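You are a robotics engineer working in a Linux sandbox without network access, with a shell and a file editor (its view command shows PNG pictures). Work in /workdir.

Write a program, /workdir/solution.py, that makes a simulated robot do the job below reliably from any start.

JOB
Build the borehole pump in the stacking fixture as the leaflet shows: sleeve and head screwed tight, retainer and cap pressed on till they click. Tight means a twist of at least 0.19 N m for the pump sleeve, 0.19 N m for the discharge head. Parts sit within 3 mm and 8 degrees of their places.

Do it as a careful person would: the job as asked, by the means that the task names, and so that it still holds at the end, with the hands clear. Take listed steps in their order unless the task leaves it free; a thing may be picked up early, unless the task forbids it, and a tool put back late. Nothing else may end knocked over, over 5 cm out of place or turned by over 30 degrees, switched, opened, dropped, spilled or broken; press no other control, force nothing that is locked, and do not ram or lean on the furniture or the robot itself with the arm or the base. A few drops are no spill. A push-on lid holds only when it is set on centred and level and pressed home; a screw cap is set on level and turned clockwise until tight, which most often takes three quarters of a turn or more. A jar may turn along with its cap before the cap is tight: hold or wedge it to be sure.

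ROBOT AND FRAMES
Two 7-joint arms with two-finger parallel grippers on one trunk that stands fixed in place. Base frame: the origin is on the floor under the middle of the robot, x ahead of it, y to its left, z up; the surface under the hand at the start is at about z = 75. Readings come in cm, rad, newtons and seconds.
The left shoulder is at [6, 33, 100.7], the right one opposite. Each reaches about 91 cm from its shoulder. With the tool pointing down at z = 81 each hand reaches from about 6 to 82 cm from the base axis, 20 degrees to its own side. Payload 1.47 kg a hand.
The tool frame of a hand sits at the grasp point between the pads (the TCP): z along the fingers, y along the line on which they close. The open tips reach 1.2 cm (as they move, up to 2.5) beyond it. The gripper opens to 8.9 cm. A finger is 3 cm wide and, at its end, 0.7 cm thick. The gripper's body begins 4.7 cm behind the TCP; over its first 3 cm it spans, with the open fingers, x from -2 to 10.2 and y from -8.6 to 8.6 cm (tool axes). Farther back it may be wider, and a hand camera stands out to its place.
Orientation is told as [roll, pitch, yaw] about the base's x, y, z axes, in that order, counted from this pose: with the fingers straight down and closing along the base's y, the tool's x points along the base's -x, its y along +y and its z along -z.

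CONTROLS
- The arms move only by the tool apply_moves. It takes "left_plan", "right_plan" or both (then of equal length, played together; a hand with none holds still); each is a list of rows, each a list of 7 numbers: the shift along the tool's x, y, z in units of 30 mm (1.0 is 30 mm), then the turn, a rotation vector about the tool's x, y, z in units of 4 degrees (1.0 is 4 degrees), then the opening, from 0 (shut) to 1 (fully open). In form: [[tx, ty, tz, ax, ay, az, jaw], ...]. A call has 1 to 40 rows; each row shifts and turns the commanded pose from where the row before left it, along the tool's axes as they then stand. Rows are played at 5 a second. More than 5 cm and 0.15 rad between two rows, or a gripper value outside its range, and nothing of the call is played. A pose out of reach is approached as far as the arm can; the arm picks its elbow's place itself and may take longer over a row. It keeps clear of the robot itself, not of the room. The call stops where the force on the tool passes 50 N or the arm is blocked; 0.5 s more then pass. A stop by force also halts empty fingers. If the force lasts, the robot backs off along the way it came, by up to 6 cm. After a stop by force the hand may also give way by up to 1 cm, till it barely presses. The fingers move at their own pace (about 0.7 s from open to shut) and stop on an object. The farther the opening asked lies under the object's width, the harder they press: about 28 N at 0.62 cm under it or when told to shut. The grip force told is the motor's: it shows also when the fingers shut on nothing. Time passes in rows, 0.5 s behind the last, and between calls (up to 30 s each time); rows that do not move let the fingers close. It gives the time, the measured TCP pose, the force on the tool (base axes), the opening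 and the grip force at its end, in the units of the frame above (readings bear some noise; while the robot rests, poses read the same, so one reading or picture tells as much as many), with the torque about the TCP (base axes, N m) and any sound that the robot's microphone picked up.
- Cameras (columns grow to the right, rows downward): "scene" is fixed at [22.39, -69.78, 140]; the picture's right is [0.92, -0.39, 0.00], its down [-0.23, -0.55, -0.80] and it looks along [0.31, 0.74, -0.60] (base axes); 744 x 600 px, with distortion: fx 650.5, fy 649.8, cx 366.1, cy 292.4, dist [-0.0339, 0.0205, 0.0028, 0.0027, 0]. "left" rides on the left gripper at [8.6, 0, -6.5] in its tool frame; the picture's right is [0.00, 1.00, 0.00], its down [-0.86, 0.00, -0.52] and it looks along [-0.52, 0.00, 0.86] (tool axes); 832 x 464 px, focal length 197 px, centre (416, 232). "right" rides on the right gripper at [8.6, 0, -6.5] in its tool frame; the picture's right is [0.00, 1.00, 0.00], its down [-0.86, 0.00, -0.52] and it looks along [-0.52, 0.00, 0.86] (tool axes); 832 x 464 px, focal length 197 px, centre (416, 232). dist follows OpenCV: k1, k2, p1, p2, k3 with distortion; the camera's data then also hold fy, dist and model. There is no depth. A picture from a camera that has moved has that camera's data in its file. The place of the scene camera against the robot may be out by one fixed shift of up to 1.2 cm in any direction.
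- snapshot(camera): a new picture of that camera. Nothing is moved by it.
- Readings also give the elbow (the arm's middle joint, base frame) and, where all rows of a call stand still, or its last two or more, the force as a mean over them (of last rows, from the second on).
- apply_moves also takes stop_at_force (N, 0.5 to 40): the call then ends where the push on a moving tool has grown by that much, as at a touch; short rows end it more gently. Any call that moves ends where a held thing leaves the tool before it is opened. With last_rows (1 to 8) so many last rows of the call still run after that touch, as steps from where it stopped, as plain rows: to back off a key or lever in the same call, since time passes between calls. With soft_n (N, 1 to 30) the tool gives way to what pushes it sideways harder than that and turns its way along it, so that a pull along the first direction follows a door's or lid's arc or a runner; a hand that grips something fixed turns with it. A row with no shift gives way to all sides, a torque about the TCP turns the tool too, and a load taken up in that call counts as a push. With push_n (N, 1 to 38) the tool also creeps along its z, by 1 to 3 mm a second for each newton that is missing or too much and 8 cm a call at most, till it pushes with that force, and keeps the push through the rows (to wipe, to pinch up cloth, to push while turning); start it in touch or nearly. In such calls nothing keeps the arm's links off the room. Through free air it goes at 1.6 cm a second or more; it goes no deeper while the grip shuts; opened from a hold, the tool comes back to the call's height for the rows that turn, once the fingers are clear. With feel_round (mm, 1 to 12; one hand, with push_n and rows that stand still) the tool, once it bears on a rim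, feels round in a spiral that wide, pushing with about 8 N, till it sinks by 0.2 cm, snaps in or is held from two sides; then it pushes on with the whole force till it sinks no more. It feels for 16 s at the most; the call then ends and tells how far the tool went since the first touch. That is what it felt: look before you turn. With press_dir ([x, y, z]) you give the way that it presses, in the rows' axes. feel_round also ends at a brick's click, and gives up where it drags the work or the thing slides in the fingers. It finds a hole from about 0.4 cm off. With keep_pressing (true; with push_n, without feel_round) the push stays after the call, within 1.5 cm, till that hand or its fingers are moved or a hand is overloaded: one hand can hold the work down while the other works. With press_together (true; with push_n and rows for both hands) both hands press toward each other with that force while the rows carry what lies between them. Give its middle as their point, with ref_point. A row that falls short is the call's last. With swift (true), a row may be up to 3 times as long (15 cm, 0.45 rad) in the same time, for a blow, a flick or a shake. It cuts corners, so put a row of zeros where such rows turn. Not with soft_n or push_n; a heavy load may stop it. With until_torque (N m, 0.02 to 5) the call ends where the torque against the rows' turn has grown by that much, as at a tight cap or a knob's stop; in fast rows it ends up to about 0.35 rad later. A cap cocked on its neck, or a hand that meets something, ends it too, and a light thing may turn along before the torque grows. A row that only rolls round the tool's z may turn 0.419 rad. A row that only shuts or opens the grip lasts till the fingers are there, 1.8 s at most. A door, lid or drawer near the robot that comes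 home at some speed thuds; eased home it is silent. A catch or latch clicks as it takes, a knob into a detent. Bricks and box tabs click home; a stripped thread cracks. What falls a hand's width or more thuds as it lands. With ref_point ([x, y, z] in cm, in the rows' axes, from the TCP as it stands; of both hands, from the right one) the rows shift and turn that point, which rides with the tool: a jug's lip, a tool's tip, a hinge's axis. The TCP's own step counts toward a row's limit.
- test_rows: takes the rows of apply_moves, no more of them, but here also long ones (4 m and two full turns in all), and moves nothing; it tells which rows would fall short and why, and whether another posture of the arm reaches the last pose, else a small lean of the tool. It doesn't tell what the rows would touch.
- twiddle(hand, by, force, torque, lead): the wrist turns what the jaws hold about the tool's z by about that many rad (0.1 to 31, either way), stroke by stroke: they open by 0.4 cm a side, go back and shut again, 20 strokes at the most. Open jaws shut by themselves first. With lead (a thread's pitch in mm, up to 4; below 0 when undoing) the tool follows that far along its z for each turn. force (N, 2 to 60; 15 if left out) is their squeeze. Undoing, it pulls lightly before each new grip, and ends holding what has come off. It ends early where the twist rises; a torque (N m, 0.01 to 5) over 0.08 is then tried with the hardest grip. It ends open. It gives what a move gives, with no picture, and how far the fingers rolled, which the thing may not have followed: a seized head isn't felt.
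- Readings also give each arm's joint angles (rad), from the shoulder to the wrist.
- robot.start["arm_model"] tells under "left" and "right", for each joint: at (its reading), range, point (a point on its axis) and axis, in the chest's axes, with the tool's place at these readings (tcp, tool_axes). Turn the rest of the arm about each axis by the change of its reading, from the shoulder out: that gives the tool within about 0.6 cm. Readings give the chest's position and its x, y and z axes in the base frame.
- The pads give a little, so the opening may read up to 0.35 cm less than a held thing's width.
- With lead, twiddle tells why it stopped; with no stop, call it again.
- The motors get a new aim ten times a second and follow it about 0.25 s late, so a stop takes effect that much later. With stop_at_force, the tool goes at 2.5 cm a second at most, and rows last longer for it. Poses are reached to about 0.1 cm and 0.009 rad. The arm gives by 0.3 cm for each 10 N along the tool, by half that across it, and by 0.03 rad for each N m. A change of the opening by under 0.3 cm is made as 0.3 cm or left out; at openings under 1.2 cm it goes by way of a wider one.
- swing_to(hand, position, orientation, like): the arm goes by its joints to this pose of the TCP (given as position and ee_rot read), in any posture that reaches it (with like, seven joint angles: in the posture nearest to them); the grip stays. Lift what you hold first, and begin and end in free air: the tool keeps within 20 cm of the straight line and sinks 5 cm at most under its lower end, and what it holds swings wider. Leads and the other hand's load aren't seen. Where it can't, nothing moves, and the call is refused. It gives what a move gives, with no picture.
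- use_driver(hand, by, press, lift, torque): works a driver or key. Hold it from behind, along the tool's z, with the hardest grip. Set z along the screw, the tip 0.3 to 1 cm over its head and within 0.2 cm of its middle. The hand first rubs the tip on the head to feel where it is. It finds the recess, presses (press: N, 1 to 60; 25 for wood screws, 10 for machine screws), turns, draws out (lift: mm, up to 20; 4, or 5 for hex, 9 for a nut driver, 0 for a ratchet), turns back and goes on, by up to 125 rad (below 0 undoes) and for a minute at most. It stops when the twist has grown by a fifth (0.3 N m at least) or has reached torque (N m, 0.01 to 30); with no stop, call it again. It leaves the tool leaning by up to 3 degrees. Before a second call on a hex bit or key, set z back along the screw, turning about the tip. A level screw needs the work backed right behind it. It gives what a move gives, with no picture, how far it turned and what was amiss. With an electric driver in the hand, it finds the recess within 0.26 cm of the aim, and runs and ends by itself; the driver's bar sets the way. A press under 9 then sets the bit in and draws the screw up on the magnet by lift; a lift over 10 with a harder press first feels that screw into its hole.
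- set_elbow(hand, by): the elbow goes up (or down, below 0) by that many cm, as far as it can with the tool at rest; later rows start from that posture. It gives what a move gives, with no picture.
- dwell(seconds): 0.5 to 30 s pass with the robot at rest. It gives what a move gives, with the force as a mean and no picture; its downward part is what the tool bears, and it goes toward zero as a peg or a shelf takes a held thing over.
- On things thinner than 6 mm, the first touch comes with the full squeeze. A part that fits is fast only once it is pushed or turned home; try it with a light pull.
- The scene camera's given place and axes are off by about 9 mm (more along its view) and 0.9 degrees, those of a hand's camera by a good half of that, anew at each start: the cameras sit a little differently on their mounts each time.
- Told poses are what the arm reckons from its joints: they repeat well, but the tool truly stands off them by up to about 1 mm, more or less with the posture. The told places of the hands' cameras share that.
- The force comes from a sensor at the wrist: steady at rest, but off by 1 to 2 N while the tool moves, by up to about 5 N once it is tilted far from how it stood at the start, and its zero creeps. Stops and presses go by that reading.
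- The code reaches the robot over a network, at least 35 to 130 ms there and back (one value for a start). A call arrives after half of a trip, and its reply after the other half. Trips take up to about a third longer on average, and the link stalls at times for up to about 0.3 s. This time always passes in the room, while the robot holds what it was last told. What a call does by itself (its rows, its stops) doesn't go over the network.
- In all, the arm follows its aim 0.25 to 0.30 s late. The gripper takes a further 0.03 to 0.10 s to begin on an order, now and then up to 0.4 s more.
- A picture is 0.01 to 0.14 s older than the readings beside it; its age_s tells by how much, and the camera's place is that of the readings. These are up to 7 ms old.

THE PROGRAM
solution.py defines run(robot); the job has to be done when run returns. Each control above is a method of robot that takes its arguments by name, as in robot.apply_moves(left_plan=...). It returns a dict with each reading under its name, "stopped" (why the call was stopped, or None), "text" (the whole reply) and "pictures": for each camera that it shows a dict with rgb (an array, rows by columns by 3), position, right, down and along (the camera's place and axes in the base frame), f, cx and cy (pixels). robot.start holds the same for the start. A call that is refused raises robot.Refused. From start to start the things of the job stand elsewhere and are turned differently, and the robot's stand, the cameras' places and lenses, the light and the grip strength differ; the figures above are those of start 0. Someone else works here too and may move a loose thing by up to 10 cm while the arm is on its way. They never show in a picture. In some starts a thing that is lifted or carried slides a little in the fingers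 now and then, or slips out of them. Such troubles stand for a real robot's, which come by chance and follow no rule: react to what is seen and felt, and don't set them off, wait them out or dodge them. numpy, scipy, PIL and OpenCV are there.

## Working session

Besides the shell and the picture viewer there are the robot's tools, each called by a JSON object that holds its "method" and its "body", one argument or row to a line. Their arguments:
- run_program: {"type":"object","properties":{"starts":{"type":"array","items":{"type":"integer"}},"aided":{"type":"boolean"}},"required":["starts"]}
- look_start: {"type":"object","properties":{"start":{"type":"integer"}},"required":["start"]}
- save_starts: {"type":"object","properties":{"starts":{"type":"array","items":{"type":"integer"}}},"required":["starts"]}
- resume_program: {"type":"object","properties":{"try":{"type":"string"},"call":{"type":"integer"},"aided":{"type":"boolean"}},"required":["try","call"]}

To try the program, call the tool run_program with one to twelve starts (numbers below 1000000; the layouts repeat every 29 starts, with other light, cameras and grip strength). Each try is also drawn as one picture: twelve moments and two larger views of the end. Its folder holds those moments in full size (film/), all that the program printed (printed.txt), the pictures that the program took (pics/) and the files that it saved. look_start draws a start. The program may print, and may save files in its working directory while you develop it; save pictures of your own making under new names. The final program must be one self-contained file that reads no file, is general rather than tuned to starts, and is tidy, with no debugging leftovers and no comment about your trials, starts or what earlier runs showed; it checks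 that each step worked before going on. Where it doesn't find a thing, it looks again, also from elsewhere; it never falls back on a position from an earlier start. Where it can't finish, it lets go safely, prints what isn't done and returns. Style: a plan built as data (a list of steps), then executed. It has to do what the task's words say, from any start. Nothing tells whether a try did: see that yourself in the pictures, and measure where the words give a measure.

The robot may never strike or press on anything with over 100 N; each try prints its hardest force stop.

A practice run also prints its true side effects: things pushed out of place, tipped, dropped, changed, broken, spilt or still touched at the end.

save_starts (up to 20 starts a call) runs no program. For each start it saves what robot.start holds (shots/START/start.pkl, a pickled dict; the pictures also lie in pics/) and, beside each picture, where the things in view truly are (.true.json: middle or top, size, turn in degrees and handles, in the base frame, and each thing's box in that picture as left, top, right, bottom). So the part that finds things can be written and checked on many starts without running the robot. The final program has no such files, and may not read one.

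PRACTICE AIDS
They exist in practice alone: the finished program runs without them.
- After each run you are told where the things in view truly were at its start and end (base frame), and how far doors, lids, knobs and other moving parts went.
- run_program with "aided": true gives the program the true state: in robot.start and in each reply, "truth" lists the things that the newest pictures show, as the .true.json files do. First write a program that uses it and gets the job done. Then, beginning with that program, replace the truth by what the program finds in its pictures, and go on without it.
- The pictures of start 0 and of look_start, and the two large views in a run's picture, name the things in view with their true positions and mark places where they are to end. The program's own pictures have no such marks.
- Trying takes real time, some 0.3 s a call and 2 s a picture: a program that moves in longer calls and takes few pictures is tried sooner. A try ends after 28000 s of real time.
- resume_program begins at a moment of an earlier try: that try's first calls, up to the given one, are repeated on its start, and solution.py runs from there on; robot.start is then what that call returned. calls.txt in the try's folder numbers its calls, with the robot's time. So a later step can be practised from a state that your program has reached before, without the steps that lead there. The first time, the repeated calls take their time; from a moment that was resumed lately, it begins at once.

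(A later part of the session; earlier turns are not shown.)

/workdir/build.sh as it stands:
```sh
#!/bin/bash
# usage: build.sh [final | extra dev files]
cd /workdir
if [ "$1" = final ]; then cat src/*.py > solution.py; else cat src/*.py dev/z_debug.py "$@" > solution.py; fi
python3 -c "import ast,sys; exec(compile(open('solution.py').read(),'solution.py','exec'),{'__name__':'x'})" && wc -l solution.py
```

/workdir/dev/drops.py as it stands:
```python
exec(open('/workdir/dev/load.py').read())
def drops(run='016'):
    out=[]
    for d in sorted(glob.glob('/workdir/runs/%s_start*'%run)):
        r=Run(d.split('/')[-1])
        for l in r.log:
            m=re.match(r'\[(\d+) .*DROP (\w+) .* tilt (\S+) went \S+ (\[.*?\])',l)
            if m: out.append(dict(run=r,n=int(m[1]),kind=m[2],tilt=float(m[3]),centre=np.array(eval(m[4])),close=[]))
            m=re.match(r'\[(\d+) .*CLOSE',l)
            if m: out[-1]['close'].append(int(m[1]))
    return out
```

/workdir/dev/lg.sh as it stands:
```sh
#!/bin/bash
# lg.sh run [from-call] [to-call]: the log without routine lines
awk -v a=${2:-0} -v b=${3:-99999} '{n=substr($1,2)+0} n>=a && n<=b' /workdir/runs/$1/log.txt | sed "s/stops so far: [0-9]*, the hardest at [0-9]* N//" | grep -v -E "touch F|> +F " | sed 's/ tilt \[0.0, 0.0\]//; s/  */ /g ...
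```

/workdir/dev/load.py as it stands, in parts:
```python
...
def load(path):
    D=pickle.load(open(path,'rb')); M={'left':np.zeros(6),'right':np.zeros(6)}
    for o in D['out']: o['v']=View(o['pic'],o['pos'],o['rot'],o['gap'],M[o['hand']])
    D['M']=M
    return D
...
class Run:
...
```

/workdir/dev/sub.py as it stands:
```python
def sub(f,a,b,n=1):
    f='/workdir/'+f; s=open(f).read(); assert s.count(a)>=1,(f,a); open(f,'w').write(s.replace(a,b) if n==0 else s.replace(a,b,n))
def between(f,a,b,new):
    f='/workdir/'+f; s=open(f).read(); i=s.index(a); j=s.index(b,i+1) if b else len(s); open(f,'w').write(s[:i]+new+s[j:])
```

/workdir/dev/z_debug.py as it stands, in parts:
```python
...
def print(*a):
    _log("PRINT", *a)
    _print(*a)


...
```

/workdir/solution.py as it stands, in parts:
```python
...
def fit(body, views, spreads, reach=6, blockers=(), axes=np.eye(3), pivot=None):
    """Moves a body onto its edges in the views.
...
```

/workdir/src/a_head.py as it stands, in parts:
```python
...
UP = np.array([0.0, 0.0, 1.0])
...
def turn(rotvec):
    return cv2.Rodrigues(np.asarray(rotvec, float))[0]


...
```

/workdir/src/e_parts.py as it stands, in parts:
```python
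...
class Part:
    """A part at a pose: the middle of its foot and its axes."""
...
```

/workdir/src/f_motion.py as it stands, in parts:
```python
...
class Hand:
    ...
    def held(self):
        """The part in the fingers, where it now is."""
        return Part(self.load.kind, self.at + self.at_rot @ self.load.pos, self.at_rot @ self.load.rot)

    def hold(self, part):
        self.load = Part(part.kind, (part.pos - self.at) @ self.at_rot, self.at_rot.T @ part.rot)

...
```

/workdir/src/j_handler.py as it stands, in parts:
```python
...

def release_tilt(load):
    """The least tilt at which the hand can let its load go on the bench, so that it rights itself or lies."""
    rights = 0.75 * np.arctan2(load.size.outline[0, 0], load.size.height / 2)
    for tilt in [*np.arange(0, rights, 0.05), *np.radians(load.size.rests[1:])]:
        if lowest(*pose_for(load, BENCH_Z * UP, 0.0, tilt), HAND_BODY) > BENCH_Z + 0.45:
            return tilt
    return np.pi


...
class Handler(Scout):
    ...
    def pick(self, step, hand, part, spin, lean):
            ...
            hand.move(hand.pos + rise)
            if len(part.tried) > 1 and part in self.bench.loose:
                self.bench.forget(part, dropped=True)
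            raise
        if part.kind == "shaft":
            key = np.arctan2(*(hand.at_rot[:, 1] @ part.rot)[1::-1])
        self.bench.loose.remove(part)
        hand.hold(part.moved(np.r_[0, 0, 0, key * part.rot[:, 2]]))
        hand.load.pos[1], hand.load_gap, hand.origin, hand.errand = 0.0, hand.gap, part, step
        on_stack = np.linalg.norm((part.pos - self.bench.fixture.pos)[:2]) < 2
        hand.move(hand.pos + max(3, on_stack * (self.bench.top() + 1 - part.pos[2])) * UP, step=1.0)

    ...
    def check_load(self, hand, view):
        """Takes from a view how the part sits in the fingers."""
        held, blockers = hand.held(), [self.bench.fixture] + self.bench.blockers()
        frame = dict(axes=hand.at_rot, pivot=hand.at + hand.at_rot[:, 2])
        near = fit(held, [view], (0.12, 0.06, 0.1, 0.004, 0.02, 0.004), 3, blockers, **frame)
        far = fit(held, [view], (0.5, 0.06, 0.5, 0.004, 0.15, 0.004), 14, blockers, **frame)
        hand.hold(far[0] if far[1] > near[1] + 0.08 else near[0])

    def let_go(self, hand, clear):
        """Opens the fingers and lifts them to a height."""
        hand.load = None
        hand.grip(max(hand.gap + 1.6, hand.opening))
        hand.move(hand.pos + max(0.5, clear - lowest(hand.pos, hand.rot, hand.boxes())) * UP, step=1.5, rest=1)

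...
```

```bash
cd /workdir && python3 - <<'E'
exec(open('dev/sub.py').read())
between('src/j_handler.py','        near = fit(held, [view], (0.12','    def let_go','''        firm, loose = (0.12, 0.06, 0.1, 0.004, 0.02, 0.004), (0.5, 0.06, 0.5, 0.004, 0.15, 0.004)
        slid = Part(held.kind, held.pos - 0.45 * UP, held.rot)
        fits = [(*fit(guess, [view], spreads, reach, blockers, **frame), doubt)
                for guess, spreads, reach, doubt in ((held, firm, 3, 0.0), (slid, firm, 3, 0.12), (held, loose, 14, 0.27))]
        hand.hold(max(fits, key=lambda one: one[1] - one[2])[0])

''')
sub('src/j_handler.py','''        hand.load.pos[1], hand.load_gap, hand.origin, hand.errand = 0.0, hand.gap, part, step''',
'''        hand.load, hand.load_gap, hand.origin, hand.errand = squared(hand.load), hand.gap, part, step''')
sub('src/j_handler.py','''def release_tilt(load):''','''def squared(load):
    """A load as the pads set it: with its axis midway between them."""
    axis = load.rot[:, 2]
    rot = turn(np.cross(axis, axis * [1, 0, 1])) @ load.rot
    return Part(load.kind, load.pos * [1, 0, 1], rot)


def release_tilt(load):''')
E
./build.sh; cat dev/t_fallen.py
```

```text
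2120 solution.py
exec(open('/workdir/dev/drops.py').read())
def bench_of(d):
    r=d['run']; v=r.view(d['n']); s=int(r.path.split('start')[1])%29
    F,foot,yaw=pickle.load(open('/workdir/dev/fix.pkl','rb'))[s]
    b=Bench(Leaflet(foot,yaw),Part('fixture',np.mean(list(r.axis.values()),0)))
    for t in v.truth:
        k=t['name'].split()[-1]; c=np.array(t['centre'])
        if k not in KINDS or k=='fixture' or np.linalg.norm(c-d['centre'])<0.3: continue
        if k=='block': b.block=Part(k,np.r_[c[:2],75]); continue
        tilt=np.radians(t.get('tilt',0)); p=Part.resting(k,np.r_[c[:2],t['foot_top_z'][0] if k=='shaft' else 75],tilt,np.radians(t['yaw']+90*(s in(6,7,21))))
        b.loose.append(p)
    return b,v
ims=[]; ok=0; n=0
for d in drops():
    if len(sys.argv)>1 and d['kind'] not in sys.argv[1:]: continue
    b,v=bench_of(d); t0=time.time(); k=len(b.loose)
    f=b.finder([v],None,0,plate=False); J=b.judged(b.fallen(f,d['kind'],2),[v],3)
    good=[(m,p) for m,p in J if np.linalg.norm(p.middle-d['centre'])<2.5]; bad=[(m,p) for m,p in J if np.linalg.norm(p.middle-d['centre'])>=3.5]
    msg='%s %d %s %d: found %.2f false %.2f'%(d['run'].path[-2:],d['n'],d['kind'],d['tilt'],good[0][0] if good else 0,bad[0][0] if bad else 0); flag=not good or good[0][0]<1.0 or (bad and bad[0][0]>good[0][0]-0.1)
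    if good and d['close']:
        vs=[d['run'].view(i) for i in d['close']]; p=good[0][1]; b.add(p); q,sup=b.examine(p,vs)
        e=np.linalg.norm(q.middle-d['centre']); msg+=' -> tilt %.0f err %.2f sup %.2f n%d'%(np.degrees(q.tilt),e,sup,len(vs))
        wrong=abs(np.degrees(q.tilt)-d['tilt'])>8 or e>0.45 or sup<0.55; flag=flag or wrong
        if wrong: ims.append(overlay(vs[0],q,45,3))
    n+=1; ok+=not flag
    if flag or d['tilt']>20: print(msg,'%.1fs'%(time.time()-t0),'!!!'*bool(flag))
print(ok,n)
if ims: sheet(ims,6)
```

{"method": "run_program", "body": {
  "starts": [9,13,14,15,16,17,18,19,20,21,22,27],
  "aided": true
}}

```text
start 9: the program did not end by itself; ended at 78 s after 26 calls; force stops 0; side effects: none; picture: runs/019_start9/film.png
truly, at the start (base frame, cm): intake housing middle [29.4, 2.2, 77.8], turned -107.0 degrees; pump shaft middle [55.4, 13.4, 82.5], turned -86.0 degrees; stage impeller middle [64.6, 20.7, 76.2], turned 9.0 degrees; stage diffuser middle [40.6, 10.9, 76.2], turned 40.0 degrees; stage impeller middle [36.9, 22.0, 76.2], turned 148.0 degrees; stage diffuser middle [55.9, -36.4, 76.2], turned -135.0 degrees; stage impeller middle [27.3, 27.5, 76.2], turned 11.0 degrees; stage diffuser middle [30.0, -15.5, 76.2], turned 164.0 degrees; stage impeller middle [41.4, 37.8, 76.2], turned -157.0 degrees; stage diffuser middle [57.9, -3.4, 76.2], turned 91.0 degrees; top bearing middle [31.7, 13.1, 75.8], turned 169.0 degrees; valve poppet middle [53.9, -18.7, 76.8], turned 49.0 degrees; pump sleeve middle [39.5, -2.5, 77.7], turned 97.0 degrees; discharge head middle [45.0, -14.7, 77.5], turned 76.0 degrees; valve retainer middle [31.9, -26.0, 75.9], turned 23.0 degrees; outlet cap middle [43.6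, -33.0, 75.6], turned 0.0 degrees
truly, at the end (base frame, cm): intake housing middle [29.4, 2.2, 77.8], turned -107.0 degrees; pump shaft middle [55.4, 13.4, 82.5], turned -86.0 degrees; stage impeller middle [64.6, 20.7, 76.2], turned 9.0 degrees; stage diffuser middle [40.6, 10.9, 76.2], turned 40.0 degrees; stage impeller middle [36.9, 22.0, 76.2], turned 148.0 degrees; stage diffuser middle [55.9, -36.4, 76.2], turned -135.0 degrees; stage impeller middle [27.3, 27.5, 76.2], turned 11.0 degrees; stage diffuser middle [30.0, -15.5, 76.2], turned 164.0 degrees; stage impeller middle [41.4, 37.8, 76.2], turned -157.0 degrees; stage diffuser middle [57.9, -3.4, 76.2], turned 91.0 degrees; top bearing middle [31.7, 13.1, 75.8], turned 169.0 degrees; valve poppet middle [53.9, -18.7, 76.8], turned 49.0 degrees; pump sleeve middle [39.5, -2.5, 77.7], turned 97.0 degrees; discharge head middle [45.0, -14.7, 77.5], turned 76.0 degrees; valve retainer middle [31.9, -26.0, 75.9], turned 23.0 degrees; outlet cap middle [43.6, -33.0, 75.6], turned 0.0 degrees

start 13: the program ran to its end; ended at 1329 s after 388 calls; force stops 0; side effects: none; picture: runs/019_start13/film.png
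truly, at the start (base frame, cm): intake housing middle [46.6, 9.4, 77.8], turned 27.0 degrees; pump shaft middle [67.0, 24.8, 82.5], turned -113.0 degrees; stage impeller middle [70.4, 37.9, 76.2], turned -56.0 degrees; stage diffuser middle [63.9, -18.1, 76.2], turned 108.0 degrees; stage impeller middle [54.9, 27.3, 76.2], turned 61.0 degrees; stage diffuser middle [49.8, -4.5, 76.2], turned 75.0 degrees; stage impeller middle [41.1, 23.6, 76.2], turned -19.0 degrees; stage diffuser middle [47.2, -28.2, 76.2], turned 83.0 degrees; stage impeller middle [55.5, 37.9, 76.2], turned -79.0 degrees; stage diffuser middle [39.1, -16.2, 76.2], turned 128.0 degrees; top bearing middle [37.4, 38.4, 75.8], turned -95.0 degrees; valve poppet middle [80.3, -22.7, 76.8], turned -37.0 degrees; pump sleeve middle [55.3, -19.6, 77.7], turned -91.0 degrees; discharge head middle [64.4, -8.9, 77.5], turned -165.0 degrees; valve retainer middle [66.4, -35.1, 75.9], turned 44.0 degrees; outlet cap middle [68.7, -0.5, 75.6], turned -12.0 degrees
truly, at the end (base frame, cm): intake housing middle [58.0, 5.0, 78.8], turned 32.0 degrees; pump shaft middle [58.0, 5.0, 85.9], turned -150.0 degrees; stage diffuser middle [58.1, 5.0, 90.0], turned 141.0 degrees; stage impeller middle [58.1, 5.0, 90.0], turned 30.0 degrees; stage diffuser middle [58.1, 5.0, 85.2], turned 2.0 degrees; stage diffuser middle [58.0, 5.0, 82.8], turned 115.0 degrees; stage diffuser middle [58.1, 5.0, 87.6], turned 130.0 degrees; top bearing middle [58.0, 5.0, 92.0], turned -136.0 degrees; pump sleeve middle [58.0, 5.0, 87.3], turned 33.0 degrees; discharge head middle [58.0, 5.0, 95.0], turned -136.0 degrees; outlet cap middle [58.0, 5.0, 98.4], turned -12.0 degrees
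Trying again: the shaft needs a second look
Trying again: the impeller has been moved
Trying again: the fingers met something on their way down to the diffuser
The pump is built.

start 14: the program ran to its end; ended at 1229 s after 343 calls; force stops 0; side effects: none; picture: runs/019_start14/film.png
truly, at the start (base frame, cm): intake housing middle [56.4, 42.6, 77.8], turned 22.0 degrees; pump shaft middle [47.7, 20.8, 82.5], turned -65.0 degrees; stage impeller middle [34.8, 27.4, 76.2], turned 152.0 degrees; stage diffuser middle [32.2, 2.5, 76.2], turned 51.0 degrees; stage impeller middle [41.6, 42.7, 76.2], turned 21.0 degrees; stage diffuser middle [47.4, -33.6, 76.2], turned 102.0 degrees; stage impeller middle [49.9, 51.3, 76.2], turned -157.0 degrees; stage diffuser middle [35.9, -8.6, 76.2], turned -89.0 degrees; stage impeller middle [33.8, 12.0, 76.2], turned -171.0 degrees; stage diffuser middle [41.2, 9.4, 76.2], turned -122.0 degrees; top bearing middle [52.1, 31.4, 75.8], turned 39.0 degrees; valve poppet middle [46.1, -2.9, 76.8], turned -71.0 degrees; pump sleeve middle [56.8, -13.4, 77.7], turned 91.0 degrees; discharge head middle [56.5, -3.3, 77.5], turned -172.0 degrees; valve retainer middle [49.8, -16.7, 75.9], turned 43.0 degrees; outlet cap middle [61.6, -29.5, 75.6], turned 153.0 degrees
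truly, at the end (base frame, cm): intake housing middle [53.0, 10.0, 78.8], turned -29.0 degrees; pump shaft middle [53.0, 10.0, 85.9], turned -92.0 degrees; stage impeller middle [53.0, 10.1, 90.0], turned 148.0 degrees; stage diffuser middle [53.1, 10.1, 90.0], turned 37.0 degrees; stage diffuser middle [53.0, 10.1, 87.6], turned 147.0 degrees; stage diffuser middle [53.0, 10.1, 85.2], turned -149.0 degrees; stage diffuser middle [52.9, 10.0, 82.8], turned 177.0 degrees; top bearing middle [53.0, 10.1, 92.0], turned 10.0 degrees; valve poppet middle [53.0, 10.0, 96.5], turned -58.0 degrees; pump sleeve middle [53.0, 10.0, 87.3], turned 45.0 degrees; discharge head middle [53.0, 10.0, 95.0], turned -161.0 degrees; valve retainer middle [53.0, 10.0, 97.8], turned 74.0 degrees; outlet cap middle [53.0, 10.0, 98.4], turned -162.0 degrees; shaft block middle [47.6, 20.9, 76.2], turned -65.0 degrees
The pump is built.

start 15: the program ran to its end; ended at 1558 s after 453 calls; force stops 0; side effects: none; picture: runs/019_start15/film.png
truly, at the start (base frame, cm): intake housing middle [43.0, 33.7, 77.8], turned 140.0 degrees; pump shaft middle [39.9, 19.2, 82.5], turned -103.0 degrees; stage impeller middle [32.3, 21.6, 76.2], turned 175.0 degrees; stage diffuser middle [25.7, 5.0, 76.2], turned 180.0 degrees; stage impeller middle [24.8, 41.8, 76.2], turned 97.0 degrees; stage diffuser middle [27.9, -26.7, 76.2], turned -9.0 degrees; stage impeller middle [27.0, 11.9, 76.2], turned 174.0 degrees; stage diffuser middle [24.0, -17.8, 76.2], turned 71.0 degrees; stage impeller middle [33.5, 8.3, 76.2], turned 59.0 degrees; stage diffuser middle [44.4, -12.3, 76.2], turned 158.0 degrees; top bearing middle [28.5, 28.5, 75.8], turned 175.0 degrees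; valve poppet middle [21.7, -30.3, 76.8], turned -165.0 degrees; pump sleeve middle [28.8, -6.8, 77.7], turned -115.0 degrees; discharge head middle [29.7, -37.0, 77.5], turned 64.0 degrees; valve retainer middle [42.2, -24.3, 75.9], turned 142.0 degrees; outlet cap middle [50.5, -38.7, 75.6], turned -65.0 degrees
truly, at the end (base frame, cm): intake housing middle [43.0, 0.0, 78.8], turned 91.0 degrees; pump sleeve middle [43.0, 0.0, 87.3], turned 94.0 degrees; discharge head middle [43.0, 0.0, 95.0], turned -25.0 degrees; valve retainer middle [43.0, 0.0, 97.8], turned 171.0 degrees; outlet cap middle [43.0, 0.0, 98.4], turned -20.0 degrees; shaft block middle [39.9, 19.2, 76.2], turned -103.0 degrees
Trying again: the bearing needs a second look
Trying again: the poppet slipped out of the fingers
The pump is built.

start 16: the program ran to its end; ended at 1323 s after 377 calls; force stops 0; side effects: none; picture: runs/019_start16/film.png
truly, at the start (base frame, cm): intake housing middle [27.2, 27.2, 77.8], turned -88.0 degrees; pump shaft middle [48.2, 16.4, 82.5], turned -128.0 degrees; stage impeller middle [53.7, 30.5, 76.2], turned -168.0 degrees; stage diffuser middle [52.5, -33.8, 76.2], turned 8.0 degrees; stage impeller middle [39.6, 16.4, 76.2], turned 78.0 degrees; stage diffuser middle [50.1, -16.9, 76.2], turned 6.0 degrees; stage impeller middle [30.2, -5.1, 76.2], turned 163.0 degrees; stage diffuser middle [45.6, -25.4, 76.2], turned 55.0 degrees; stage impeller middle [37.9, 44.6, 76.2], turned -178.0 degrees; stage diffuser middle [33.6, -23.8, 76.2], turned -141.0 degrees; top bearing middle [35.4, 27.7, 75.8], turned -135.0 degrees; valve poppet middle [40.2, -46.8, 76.8], turned 177.0 degrees; pump sleeve middle [30.4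, 5.4, 77.7], turned -29.0 degrees; discharge head middle [33.2, -41.9, 77.5], turned -151.0 degrees; valve retainer middle [37.6, -11.9, 75.9], turned -155.0 degrees; outlet cap middle [29.3, -12.2, 75.6], turned 145.0 degrees
truly, at the end (base frame, cm): intake housing middle [43.0, 0.0, 78.8], turned -89.0 degrees; pump shaft middle [43.0, 0.0, 85.9], turned -162.0 degrees; stage diffuser middle [43.0, 0.0, 90.0], turned -173.0 degrees; top bearing middle [43.0, 0.0, 92.0], turned -91.0 degrees; pump sleeve middle [43.0, 0.0, 87.3], turned 51.0 degrees; discharge head middle [43.0, 0.0, 95.0], turned -67.0 degrees; valve retainer middle [43.0, 0.0, 97.8], turned -140.0 degrees; outlet cap middle [43.0, 0.0, 98.4], turned 146.0 degrees
The pump is built.

start 17: the program ran to its end; ended at 1474 s after 449 calls; force stops 0; side effects: none; picture: runs/019_start17/film.png
truly, at the start (base frame, cm): intake housing middle [35.9, 22.5, 77.8], turned -94.0 degrees; pump shaft middle [65.5, 29.1, 82.5], turned -100.0 degrees; stage impeller middle [41.0, 30.2, 76.2], turned -105.0 degrees; stage diffuser middle [54.3, 24.1, 76.2], turned -125.0 degrees; stage impeller middle [39.1, 5.0, 76.2], turned 135.0 degrees; stage diffuser middle [59.3, -3.2, 76.2], turned 122.0 degrees; stage impeller middle [55.3, 55.0, 76.2], turned -107.0 degrees; stage diffuser middle [48.8, -10.5, 76.2], turned 164.0 degrees; stage impeller middle [61.8, 40.4, 76.2], turned 85.0 degrees; stage diffuser middle [50.2, -1.1, 76.2], turned -68.0 degrees; top bearing middle [77.6, 39.1, 75.8], turned 83.0 degrees; valve poppet middle [43.0, -24.0, 76.8], turned 101.0 degrees; pump sleeve middle [67.7, 16.6, 77.7], turned -84.0 degrees; discharge head middle [45.2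, 19.5, 77.5], turned 40.0 degrees; valve retainer middle [64.7, -20.9, 75.9], turned -108.0 degrees; outlet cap middle [40.8, -13.9, 75.6], turned 90.0 degrees
truly, at the end (base frame, cm): intake housing middle [58.0, 10.0, 78.8], turned -88.0 degrees; valve poppet middle [58.0, 10.0, 96.5], turned 175.0 degrees; pump sleeve middle [58.0, 10.0, 87.3], turned -25.0 degrees; discharge head middle [58.0, 10.0, 95.0], turned 28.0 degrees; valve retainer middle [58.0, 10.0, 97.8], turned -85.0 degrees; outlet cap middle [58.0, 10.0, 98.4], turned 117.0 degrees; shaft block middle [65.4, 29.1, 76.2], turned -100.0 degrees
Trying again: the sleeve is not where it was seen
Trying again: the diffuser has been moved
Trying again: the sleeve slipped out of the fingers
The pump is built.

start 18: the program ran to its end; ended at 1500 s after 435 calls; force stops 2, the hardest at 58 N; side effects: none; picture: runs/019_start18/film.png
truly, at the start (base frame, cm): intake housing middle [36.7, 33.8, 77.8], turned 47.0 degrees; pump shaft middle [55.0, 14.9, 82.5], turned -90.0 degrees; stage impeller middle [39.1, 20.6, 76.2], turned 56.0 degrees; stage diffuser middle [42.4, -16.3, 76.2], turned 133.0 degrees; stage impeller middle [48.9, 38.9, 76.2], turned -36.0 degrees; stage diffuser middle [59.1, -35.4, 76.2], turned 162.0 degrees; stage impeller middle [30.8, 24.6, 76.2], turned -168.0 degrees; stage diffuser middle [28.8, 6.4, 76.2], turned 154.0 degrees; stage impeller middle [46.3, 14.9, 76.2], turned 117.0 degrees; stage diffuser middle [30.3, -30.9, 76.2], turned -44.0 degrees; top bearing middle [56.1, 28.3, 75.8], turned -60.0 degrees; valve poppet middle [29.0, -10.7, 76.8], turned -91.0 degrees; pump sleeve middle [41.9, -41.2, 77.7], turned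 -90.0 degrees; discharge head middle [49.4, -24.3, 77.5], turned 7.0 degrees; valve retainer middle [49.6, -13.4, 75.9], turned -79.0 degrees; outlet cap middle [37.9, 6.9, 75.6], turned -155.0 degrees
truly, at the end (base frame, cm): intake housing middle [53.7, -12.8, 77.7], turned 119.0 degrees; valve poppet middle [38.8, -19.6, 82.2], turned -94.0 degrees; pump sleeve middle [46.2, -16.9, 77.8], turned -61.0 degrees; discharge head middle [39.5, -20.6, 77.8], turned 119.0 degrees; valve retainer middle [52.9, -18.1, 75.9], turned -64.0 degrees; outlet cap middle [37.9, 6.9, 75.6], turned -155.0 degrees
Trying again: the impeller has been moved
Trying again: the right hand was stopped on its way: stopped in row 6 (right hand): the force on the tool passed its limit at 58 N (the readings are from after the stop); the commanded pose is now the measured one
Trying again: the poppet does not come to rest on its seat
Trying again: the right hand was stopped on its way: it fell short
Trying again: the poppet is not where it was seen
Stopped: the poppet is not to be seen. Not fitted: poppet, retainer, cap.

start 19: the program did not end by itself; ended at 72 s after 24 calls; force stops 0; side effects: none; picture: runs/019_start19/film.png
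truly, at the start (base frame, cm): intake housing middle [42.7, 37.2, 77.8], turned 133.0 degrees; pump shaft middle [64.0, 17.8, 82.5], turned -74.0 degrees; stage impeller middle [49.0, 28.6, 76.2], turned 122.0 degrees; stage diffuser middle [45.1, 0.8, 76.2], turned 40.0 degrees; stage impeller middle [44.9, 16.5, 76.2], turned 177.0 degrees; stage diffuser middle [61.7, -7.9, 76.2], turned -78.0 degrees; stage impeller middle [43.8, 9.3, 76.2], turned 37.0 degrees; stage diffuser middle [59.3, -33.1, 76.2], turned -79.0 degrees; stage impeller middle [57.1, 34.3, 76.2], turned 143.0 degrees; stage diffuser middle [54.0, -24.0, 76.2], turned -81.0 degrees; top bearing middle [71.0, 33.3, 75.8], turned 101.0 degrees; valve poppet middle [43.8, -18.2, 76.8], turned -4.0 degrees; pump sleeve middle [73.4, -22.7, 77.7], turned 151.0 degrees; discharge head middle [48.1, -34.5, 77.5], turned -9.0 degrees; valve retainer middle [46.7, -6.9, 75.9], turned -47.0 degrees; outlet cap middle [38.3, -32.8, 75.6], turned -161.0 degrees
truly, at the end (base frame, cm): intake housing middle [42.7, 37.2, 77.8], turned 133.0 degrees; pump shaft middle [64.0, 17.8, 82.5], turned -74.0 degrees; stage impeller middle [49.0, 28.6, 76.2], turned 122.0 degrees; stage diffuser middle [45.1, 0.8, 76.2], turned 40.0 degrees; stage impeller middle [44.9, 16.5, 76.2], turned 177.0 degrees; stage diffuser middle [61.7, -7.9, 76.2], turned -78.0 degrees; stage impeller middle [43.8, 9.3, 76.2], turned 37.0 degrees; stage diffuser middle [59.3, -33.1, 76.2], turned -79.0 degrees; stage impeller middle [57.1, 34.3, 76.2], turned 143.0 degrees; stage diffuser middle [54.0, -24.0, 76.2], turned -81.0 degrees; top bearing middle [71.0, 33.3, 75.8], turned 101.0 degrees; valve poppet middle [43.8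, -18.2, 76.8], turned -4.0 degrees; pump sleeve middle [73.4, -22.7, 77.7], turned 151.0 degrees; discharge head middle [48.1, -34.5, 77.5], turned -9.0 degrees; valve retainer middle [46.7, -6.9, 75.9], turned -47.0 degrees; outlet cap middle [38.3, -32.8, 75.6], turned -161.0 degrees

start 20: the program ran to its end; ended at 1358 s after 392 calls; force stops 0; side effects: none; picture: runs/019_start20/film.png
truly, at the start (base frame, cm): intake housing middle [41.0, 24.7, 77.8], turned -154.0 degrees; pump shaft middle [60.4, 27.6, 82.5], turned -74.0 degrees; stage impeller middle [53.1, 36.8, 76.2], turned -21.0 degrees; stage diffuser middle [53.1, -22.1, 76.2], turned 84.0 degrees; stage impeller middle [69.5, 37.0, 76.2], turned -20.0 degrees; stage diffuser middle [66.5, 6.6, 76.2], turned -148.0 degrees; stage impeller middle [45.5, 40.6, 76.2], turned -169.0 degrees; stage diffuser middle [70.3, -32.5, 76.2], turned 86.0 degrees; stage impeller middle [49.8, 55.0, 76.2], turned -164.0 degrees; stage diffuser middle [60.2, -5.1, 76.2], turned -1.0 degrees; top bearing middle [66.7, 51.7, 75.8], turned -72.0 degrees; valve poppet middle [47.2, 4.9, 76.8], turned 14.0 degrees; pump sleeve middle [67.9, 16.2, 77.7], turned 85.0 degrees; discharge head middle [60.3, -35.2, 77.5], turned -146.0 degrees; valve retainer middle [44.8, -0.7, 75.9], turned -158.0 degrees; outlet cap middle [42.7, -26.9, 75.6], turned -166.0 degrees
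truly, at the end (base frame, cm): intake housing middle [58.0, 10.0, 78.8], turned 151.0 degrees; valve poppet middle [58.1, 10.0, 96.5], turned 15.0 degrees; pump sleeve middle [58.0, 10.0, 87.3], turned 90.0 degrees; discharge head middle [58.0, 10.0, 95.0], turned -108.0 degrees; valve retainer middle [58.0, 10.0, 97.8], turned -143.0 degrees; outlet cap middle [58.0, 10.0, 98.4], turned -133.0 degrees; shaft block middle [60.3, 27.6, 76.2], turned -74.0 degrees
The pump is built.

start 21: the program ran to its end; ended at 1307 s after 382 calls; force stops 0; side effects: none; picture: runs/019_start21/film.png
truly, at the start (base frame, cm): intake housing middle [32.6, -3.2, 77.8], turned 65.0 degrees; pump shaft middle [56.5, 21.4, 82.5], turned -93.0 degrees; stage impeller middle [46.2, 21.7, 76.2], turned -125.0 degrees; stage diffuser middle [43.9, -33.1, 76.2], turned -51.0 degrees; stage impeller middle [46.7, 30.6, 76.2], turned -148.0 degrees; stage diffuser middle [42.9, -22.8, 76.2], turned 89.0 degrees; stage impeller middle [30.5, 19.5, 76.2], turned -176.0 degrees; stage diffuser middle [28.7, 6.2, 76.2], turned -146.0 degrees; stage impeller middle [53.0, 45.6, 76.2], turned 48.0 degrees; stage diffuser middle [46.5, -14.7, 76.2], turned -88.0 degrees; top bearing middle [35.0, 38.7, 75.8], turned -79.0 degrees; valve poppet middle [35.5, -23.6, 76.8], turned 1.0 degrees; pump sleeve middle [45.3, -2.6, 77.7], turned 57.0 degrees; discharge head middle [64.3, -21.2, 77.5], turned -96.0 degrees; valve retainer middle [57.9, -14.0, 75.9], turned -177.0 degrees; outlet cap middle [28.1, -12.5, 75.6], turned 10.0 degrees
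truly, at the end (base frame, cm): intake housing middle [48.0, 10.0, 78.8], turned 92.0 degrees; valve poppet middle [48.0, 10.1, 96.5], turned 31.0 degrees; pump sleeve middle [48.0, 10.0, 87.3], turned 52.0 degrees; discharge head middle [48.0, 10.0, 95.0], turned -60.0 degrees; valve retainer middle [48.0, 10.0, 97.8], turned -147.0 degrees; outlet cap middle [48.0, 10.0, 98.4], turned 39.0 degrees
The pump is built.

start 22: the program ran to its end; ended at 1282 s after 373 calls; force stops 0; side effects: none; picture: runs/019_start22/film.png
truly, at the start (base frame, cm): intake housing middle [61.7, 33.2, 77.8], turned 63.0 degrees; pump shaft middle [42.7, 21.7, 82.5], turned -108.0 degrees; stage impeller middle [27.3, 31.1, 76.2], turned -70.0 degrees; stage diffuser middle [51.3, -11.2, 76.2], turned 89.0 degrees; stage impeller middle [33.3, 9.3, 76.2], turned 142.0 degrees; stage diffuser middle [37.0, -3.5, 76.2], turned -169.0 degrees; stage impeller middle [35.1, 32.9, 76.2], turned 75.0 degrees; stage diffuser middle [42.2, -13.9, 76.2], turned -99.0 degrees; stage impeller middle [25.1, -0.6, 76.2], turned -31.0 degrees; stage diffuser middle [56.0, -27.6, 76.2], turned -15.0 degrees; top bearing middle [47.7, 12.2, 75.8], turned 71.0 degrees; valve poppet middle [65.4, -30.5, 76.8], turned -5.0 degrees; pump sleeve middle [61.7, -39.1, 77.7], turned -152.0 degrees; discharge head middle [38.9, -31.0, 77.5], turned -1.0 degrees; valve retainer middle [39.9, -38.1, 75.9], turned 78.0 degrees; outlet cap middle [28.8, -22.1, 75.6], turned 18.0 degrees
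truly, at the end (base frame, cm): intake housing middle [48.0, 0.0, 78.8], turned 31.0 degrees; valve poppet middle [48.0, 0.0, 96.5], turned 38.0 degrees; pump sleeve middle [48.0, 0.0, 87.3], turned 35.0 degrees; discharge head middle [48.0, 0.0, 95.0], turned 50.0 degrees; valve retainer middle [48.0, 0.0, 97.8], turned 138.0 degrees; outlet cap middle [48.0, 0.0, 98.4], turned 49.0 degrees; shaft block middle [42.7, 21.6, 76.2], turned -108.0 degrees
Trying again: the poppet needs a second look
The pump is built.

start 27: the program ran to its end; ended at 1470 s after 434 calls; force stops 0; side effects: none; picture: runs/019_start27/film.png
truly, at the start (base frame, cm): intake housing middle [72.5, 38.0, 77.8], turned 87.0 degrees; pump shaft middle [70.6, 27.5, 82.5], turned -87.0 degrees; stage impeller middle [61.6, 21.1, 76.2], turned 40.0 degrees; stage diffuser middle [52.1, -7.9, 76.2], turned -179.0 degrees; stage impeller middle [59.9, 31.8, 76.2], turned 138.0 degrees; stage diffuser middle [46.7, 9.5, 76.2], turned -106.0 degrees; stage impeller middle [48.0, 18.5, 76.2], turned -98.0 degrees; stage diffuser middle [50.7, 30.0, 76.2], turned 70.0 degrees; stage impeller middle [54.5, 8.9, 76.2], turned -114.0 degrees; stage diffuser middle [45.1, -0.1, 76.2], turned -138.0 degrees; top bearing middle [71.2, 51.8, 75.8], turned 127.0 degrees; valve poppet middle [54.0, -0.3, 76.8], turned -32.0 degrees; pump sleeve middle [68.4, -11.2, 77.7], turned 121.0 degrees; discharge head middle [64.7, -30.2, 77.5], turned 180.0 degrees; valve retainer middle [73.7, -23.6, 75.9], turned 2.0 degrees; outlet cap middle [47.2, -14.9, 75.6], turned -154.0 degrees
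truly, at the end (base frame, cm): intake housing middle [63.0, 10.0, 78.8], turned 91.0 degrees; valve poppet middle [63.0, 10.0, 96.5], turned -19.0 degrees; pump sleeve middle [63.0, 10.0, 87.3], turned -144.0 degrees; discharge head middle [63.0, 10.0, 95.0], turned -148.0 degrees; valve retainer middle [63.0, 10.0, 97.8], turned 39.0 degrees; outlet cap middle [63.0, 10.0, 98.4], turned -124.0 degrees; shaft block middle [70.6, 27.5, 76.2], turned -87.0 degrees
Trying again: the housing slipped out of the fingers
Trying again: the sleeve slipped out of the fingers
The pump is built.
```

```bash
cd /workdir; ls runs/019_start9 runs/019_start19; tail -5 runs/019_start9/printed.txt; tail -3 runs/019_start9/calls.txt runs/019_start19/calls.txt | cut -c1-200; free -m; cat /sys/fs/cgroup/memory.max /sys/fs/cgroup/memory.events /sys/fs/cgroup/memory.peak 2>/dev/null; dmesg 2>/dev/null | tail -5; grep -h "cpu " runs/019_start*/log.txt runs/018_start*/log.txt
```

```text
runs/019_start19:
calls.txt
film
film.png
pics
printed.txt
solution.py

runs/019_start9:
calls.txt
film
film.png
pics
printed.txt
solution.py
               total        used        free      shared  buff/cache   available
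Mem:            3984         356        3655          13         192        3627
Swap:              0           0           0
[388 1329s] cpu 121 s
[343 1229s] cpu 123 s
[453 1558s] cpu 158 s
[377 1323s] cpu 123 s
[449 1474s] cpu 153 s
[435 1500s] cpu 164 s
[392 1358s] cpu 146 s
[382 1307s] cpu 113 s
[373 1282s] cpu 124 s
[434 1470s] cpu 157 s
[393 889s] cpu 65 s
[405 941s] cpu 49 s
[516 1037s] cpu 51 s
[458 1029s] cpu 71 s
[420 964s] cpu 66 s
[440 1001s] cpu 201 s
[473 1073s] cpu 66 s
[367 853s] cpu 61 stail: option used in invalid context -- 3
```

```bash
cd /workdir && n=$(grep -n "BUILT sleeve" runs/019_start18/log.txt | head -1 | sed 's/.*\[\([0-9]*\) .*/\1/'); W=230 dev/lg.sh 019_start18 $n | grep -v r14 | head -36
```

```text
[361 1199s] BUILT sleeve
[361 1199s] choose right head [49.4, -24.4, 75.0] tilt 0 yaw 0 spin 150 lean 0.00
[363 1203s] fit head r7 sup 0.87 at [49.3, -24.34, 75.0] d [-0.07, 0.05, 0.0]
[366 1209s] fit head r4 sup 0.83 at [49.29, -24.31, 75.0] d [-0.01, 0.03, 0.0]
[367 1212s] closed gap 4.00 joints [0.2, 0.2, 0.0, 2.3, -0.0, 0.6, 0.1]
[370 1219s] fit head r3 sup 0.74 at [45.5, -2.59, 95.68] d [-0.04, -0.04, 0.09] tilt [-0.1, 0.4]
[370 1219s] fit head r3 sup 0.47 at [45.26, -2.8, 95.07] d [-0.29, -0.25, -0.06] tilt [0.6, 0.9]
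[370 1219s] fit sleeve r4 sup 0.92 at [47.99, -0.03, 80.62] d [-0.04, 0.04, 0.02]
[370 1219s] mouth-axis [-0.04, 0.04, 19.0] joints [0.4, 0.1, 0.3, 1.8, -0.0, 1.2, -0.1]
[375 1233s] lowered to 18.05 off axis [-0.02, -0.0] F [-0.3, 0.3, -1.7] gap 4.00
[376 1298s] <twiddle> fingers rolled: 18.5 | strokes: 7 F [0.0, 0.2, 0.4] T [-0.06, -0.01, -0.02]
[377 1321s] <twiddle> fingers rolled: 0.175 | strokes: 2 | stopped: the twist at the wrist rose to the torque asked for F [-0.4, 0.1, 0.5] T [-0.05, -0.07, -0.01]
[379 1326s] BUILT head
[379 1326s] choose right poppet [28.8, -10.8, 75.0] tilt 0 yaw 0 spin 225 lean 0.00
[380 1329s] <apply_moves> stopped in row 6 (right hand): the force on the tool passed its limit at 58 N (the readings are from after the stop) F [0.3, 1.1, 5.1] T [-0.17, -0.01, -0.02]
[380 1329s] PRINT Trying again: the right hand was stopped on its way: stopped in row 6 (right hand): the force on the tool passed its limit at 58 N (the readings are from after the stop); the commanded pose is now the measured on
[380 1329s] choose right poppet [28.8, -10.8, 75.0] tilt 0 yaw 0 spin 195 lean 0.00
[381 1332s] <apply_moves> heard: thud F [-0.4, 0.2, 0.5] T [-0.05, -0.07, -0.01]
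[382 1332s] fit poppet r7 sup 0.87 at [28.91, -10.77, 75.0] d [0.11, 0.03, 0.0]
[385 1338s] fit poppet r4 sup 0.91 at [28.89, -10.77, 75.0] d [-0.02, -0.0, 0.0]
[386 1342s] closed gap 1.19 joints [0.3, -0.2, 0.5, 2.8, 0.1, 0.5, 0.4]
[389 1347s] fit poppet r3 sup 0.83 at [45.5, -2.57, 99.15] d [-0.01, 0.01, 0.02] tilt [-0.3, -0.3]
[389 1347s] fit poppet r3 sup 0.74 at [45.28, -2.75, 98.76] d [-0.23, -0.17, 0.08] tilt [1.1, 1.0]
[389 1347s] fit head r4 sup 0.13 at [48.27, -0.06, 92.5] d [0.24, 0.01, -0.0]
[389 1347s] mouth-axis [0.0, 0.0, 22.5] joints [0.3, 0.1, 0.3, 1.7, -0.0, 1.3, -0.1]
[394 1364s] lowered to 18.05 off axis [-0.09, -0.03] F [-0.3, 0.1, 0.5] gap 1.19
[395 1364s] fit poppet r3 sup 0.90 at [47.93, -0.08, 93.04] d [-0.0, 0.02, -0.01] tilt [-0.4, -0.1]
[395 1364s] fit poppet r3 sup 0.00 at [47.94, -0.11, 92.6] d [0.0, 0.0, 0.0] tilt [-0.0, 0.2]
[395 1364s] height 18.04
[397 1371s] PRINT Trying again: the poppet does not come to rest on its seat
[398 1376s] PRINT Trying again: the right hand was stopped on its way: it fell short
[400 1379s] fit poppet r3 sup 0.14 at [39.01, -19.93, 79.28] d [-0.12, -0.05, 0.07] tilt [0.2, -0.1]
[400 1379s] fit poppet r3 sup 0.21 at [39.25, -19.77, 78.73] d [0.12, 0.11, -0.04] tilt [-0.6, -0.4]
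[401 1382s] <apply_moves> stopped in row 3 (right hand): the force on the tool passed its limit at 58 N (the readings are from after the stop) F [-3.6, -0.7, 6.0] T [-0.1, 0.0, -0.02]
[402 1384s] bench touch at 4.42 True
[404 1388s] SET DOWN poppet [38.8, -20.1, 75.0] tilt 0 yaw 0
```

```bash
cd /workdir && python3 - <<'E'
exec(open('/workdir/dev/load.py').read())
r=Run('019_start18')
for i in range(375,383):
    n,kw,rep=r.R[i]
    if n=='snapshot': continue
    print(i,n,rep['right_position'],np.round(rep['right_ee_rot'],2),rep['right_finger_gap'],np.round(rep['right_joint angles'],2),[t['centre'] for t in rep['truth'] if 'head' in t['name']])
    if n=='apply_moves' and i in(379,380): print(np.round(kw['right_plan'],2))
print(r.R[380][2]['text'][:300])
E
tail -n 3 runs/019_start9/calls.txt | cut -c1-200; cat runs/019_start9/printed.txt | head
```

```text
375 apply_moves [48.0, -0.07, 98.36] [ 0.    0.01 -2.35] 4.0 [ 0.42  0.2   0.27  1.76 -0.06  1.18 -0.08] [[48.0, 0.0, 95.4]]
376 twiddle [48.02, -0.07, 98.04] [ 0.   -0.01  1.14] 6.05 [ 0.58  0.2   0.09  1.75 -0.01  1.18  2.68] [[48.0, 0.0, 95.0]]
377 twiddle [48.05, -0.04, 98.04] [-0.    0.01 -2.4 ] 6.05 [ 0.37  0.21  0.32  1.75 -0.07  1.18 -0.03] [[48.0, 0.0, 95.0]]
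378 apply_moves [48.05, -0.04, 98.04] [-0.    0.01 -2.4 ] 7.64 [ 0.37  0.21  0.32  1.75 -0.07  1.18 -0.03] [[48.0, 0.0, 95.0]]
379 apply_moves [48.06, 0.05, 101.21] [-0.    0.01 -2.4 ] 7.64 [ 0.37  0.2   0.33  1.68 -0.06  1.27 -0.04] [[48.0, 0.0, 95.0]]
[[ 0.   -0.   -0.35 -0.    0.   -0.    0.86]
 [ 0.   -0.   -0.35  0.    0.    0.    0.86]
 [ 0.   -0.   -0.35  0.    0.    0.    0.86]
 [ 0.    0.    0.    0.   -0.    0.    0.86]]
380 apply_moves [39.63, -4.15, 99.17] [ 0.01  0.08 -2.38] 2.83 [ 0.36 -0.17  0.33  2.17  0.06  1.06 -0.11] [[40.7, -4.0, 93.5]]
[[ 0.    0.    0.   -0.    0.   -0.    0.36]
 [-1.03 -0.24  0.57 -0.   -0.01 -0.08  0.36]
 [-1.02 -0.25  0.58 -0.   -0.01 -0.08  0.36]
 [-1.02 -0.26  0.58 -0.   -0.01 -0.08  0.36]
 [-1.02 -0.26  0.58 -0.   -0.01 -0.08  0.36]
 [-1.02 -0.27  0.58 -0.   -0.01 -0.08  0.36]
 [-1.01 -0.27  0.58 -0.   -0.01 -0.08  0.36]
 [-1.01 -0.28  0.58 -0.   -0.01 -0.08  0.36]
 [ 0.   -0.    0.83  0.    0.   -0.    0.36]
 [ 0.    0.    0.83  0.    0.    0.    0.36]
 [ 0.    0.    0.    0.    0.    0.    0.36]]
381 apply_moves [28.59, -11.03, 83.73] [ 0.   -0.01 -2.88] 3.21 [ 0.38 -0.32  0.42  2.75  0.2   0.7   0.36] [[39.5, -20.6, 77.8]]
time_s: 1328.6
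left_position: [31.94, 52.0, 102.95]
left_ee_rot: [0.0, -0.002, -2.509]
left_force: [-0.2, 0.4, -1.4]
left_torque: [-0.03, -0.02, -0.02]
left_finger_gap: 6.32
left_finger_force: 0.1
left_joint angles: [-0.607, -0.539, -0.019, 2.358, -0.01, 1.325, 0.01]
left_elbow: [-2.7, 27.12, 128.49
24 72.1 s snapshot
25 77.7 s apply_moves
26 77.8 s snapshot
```

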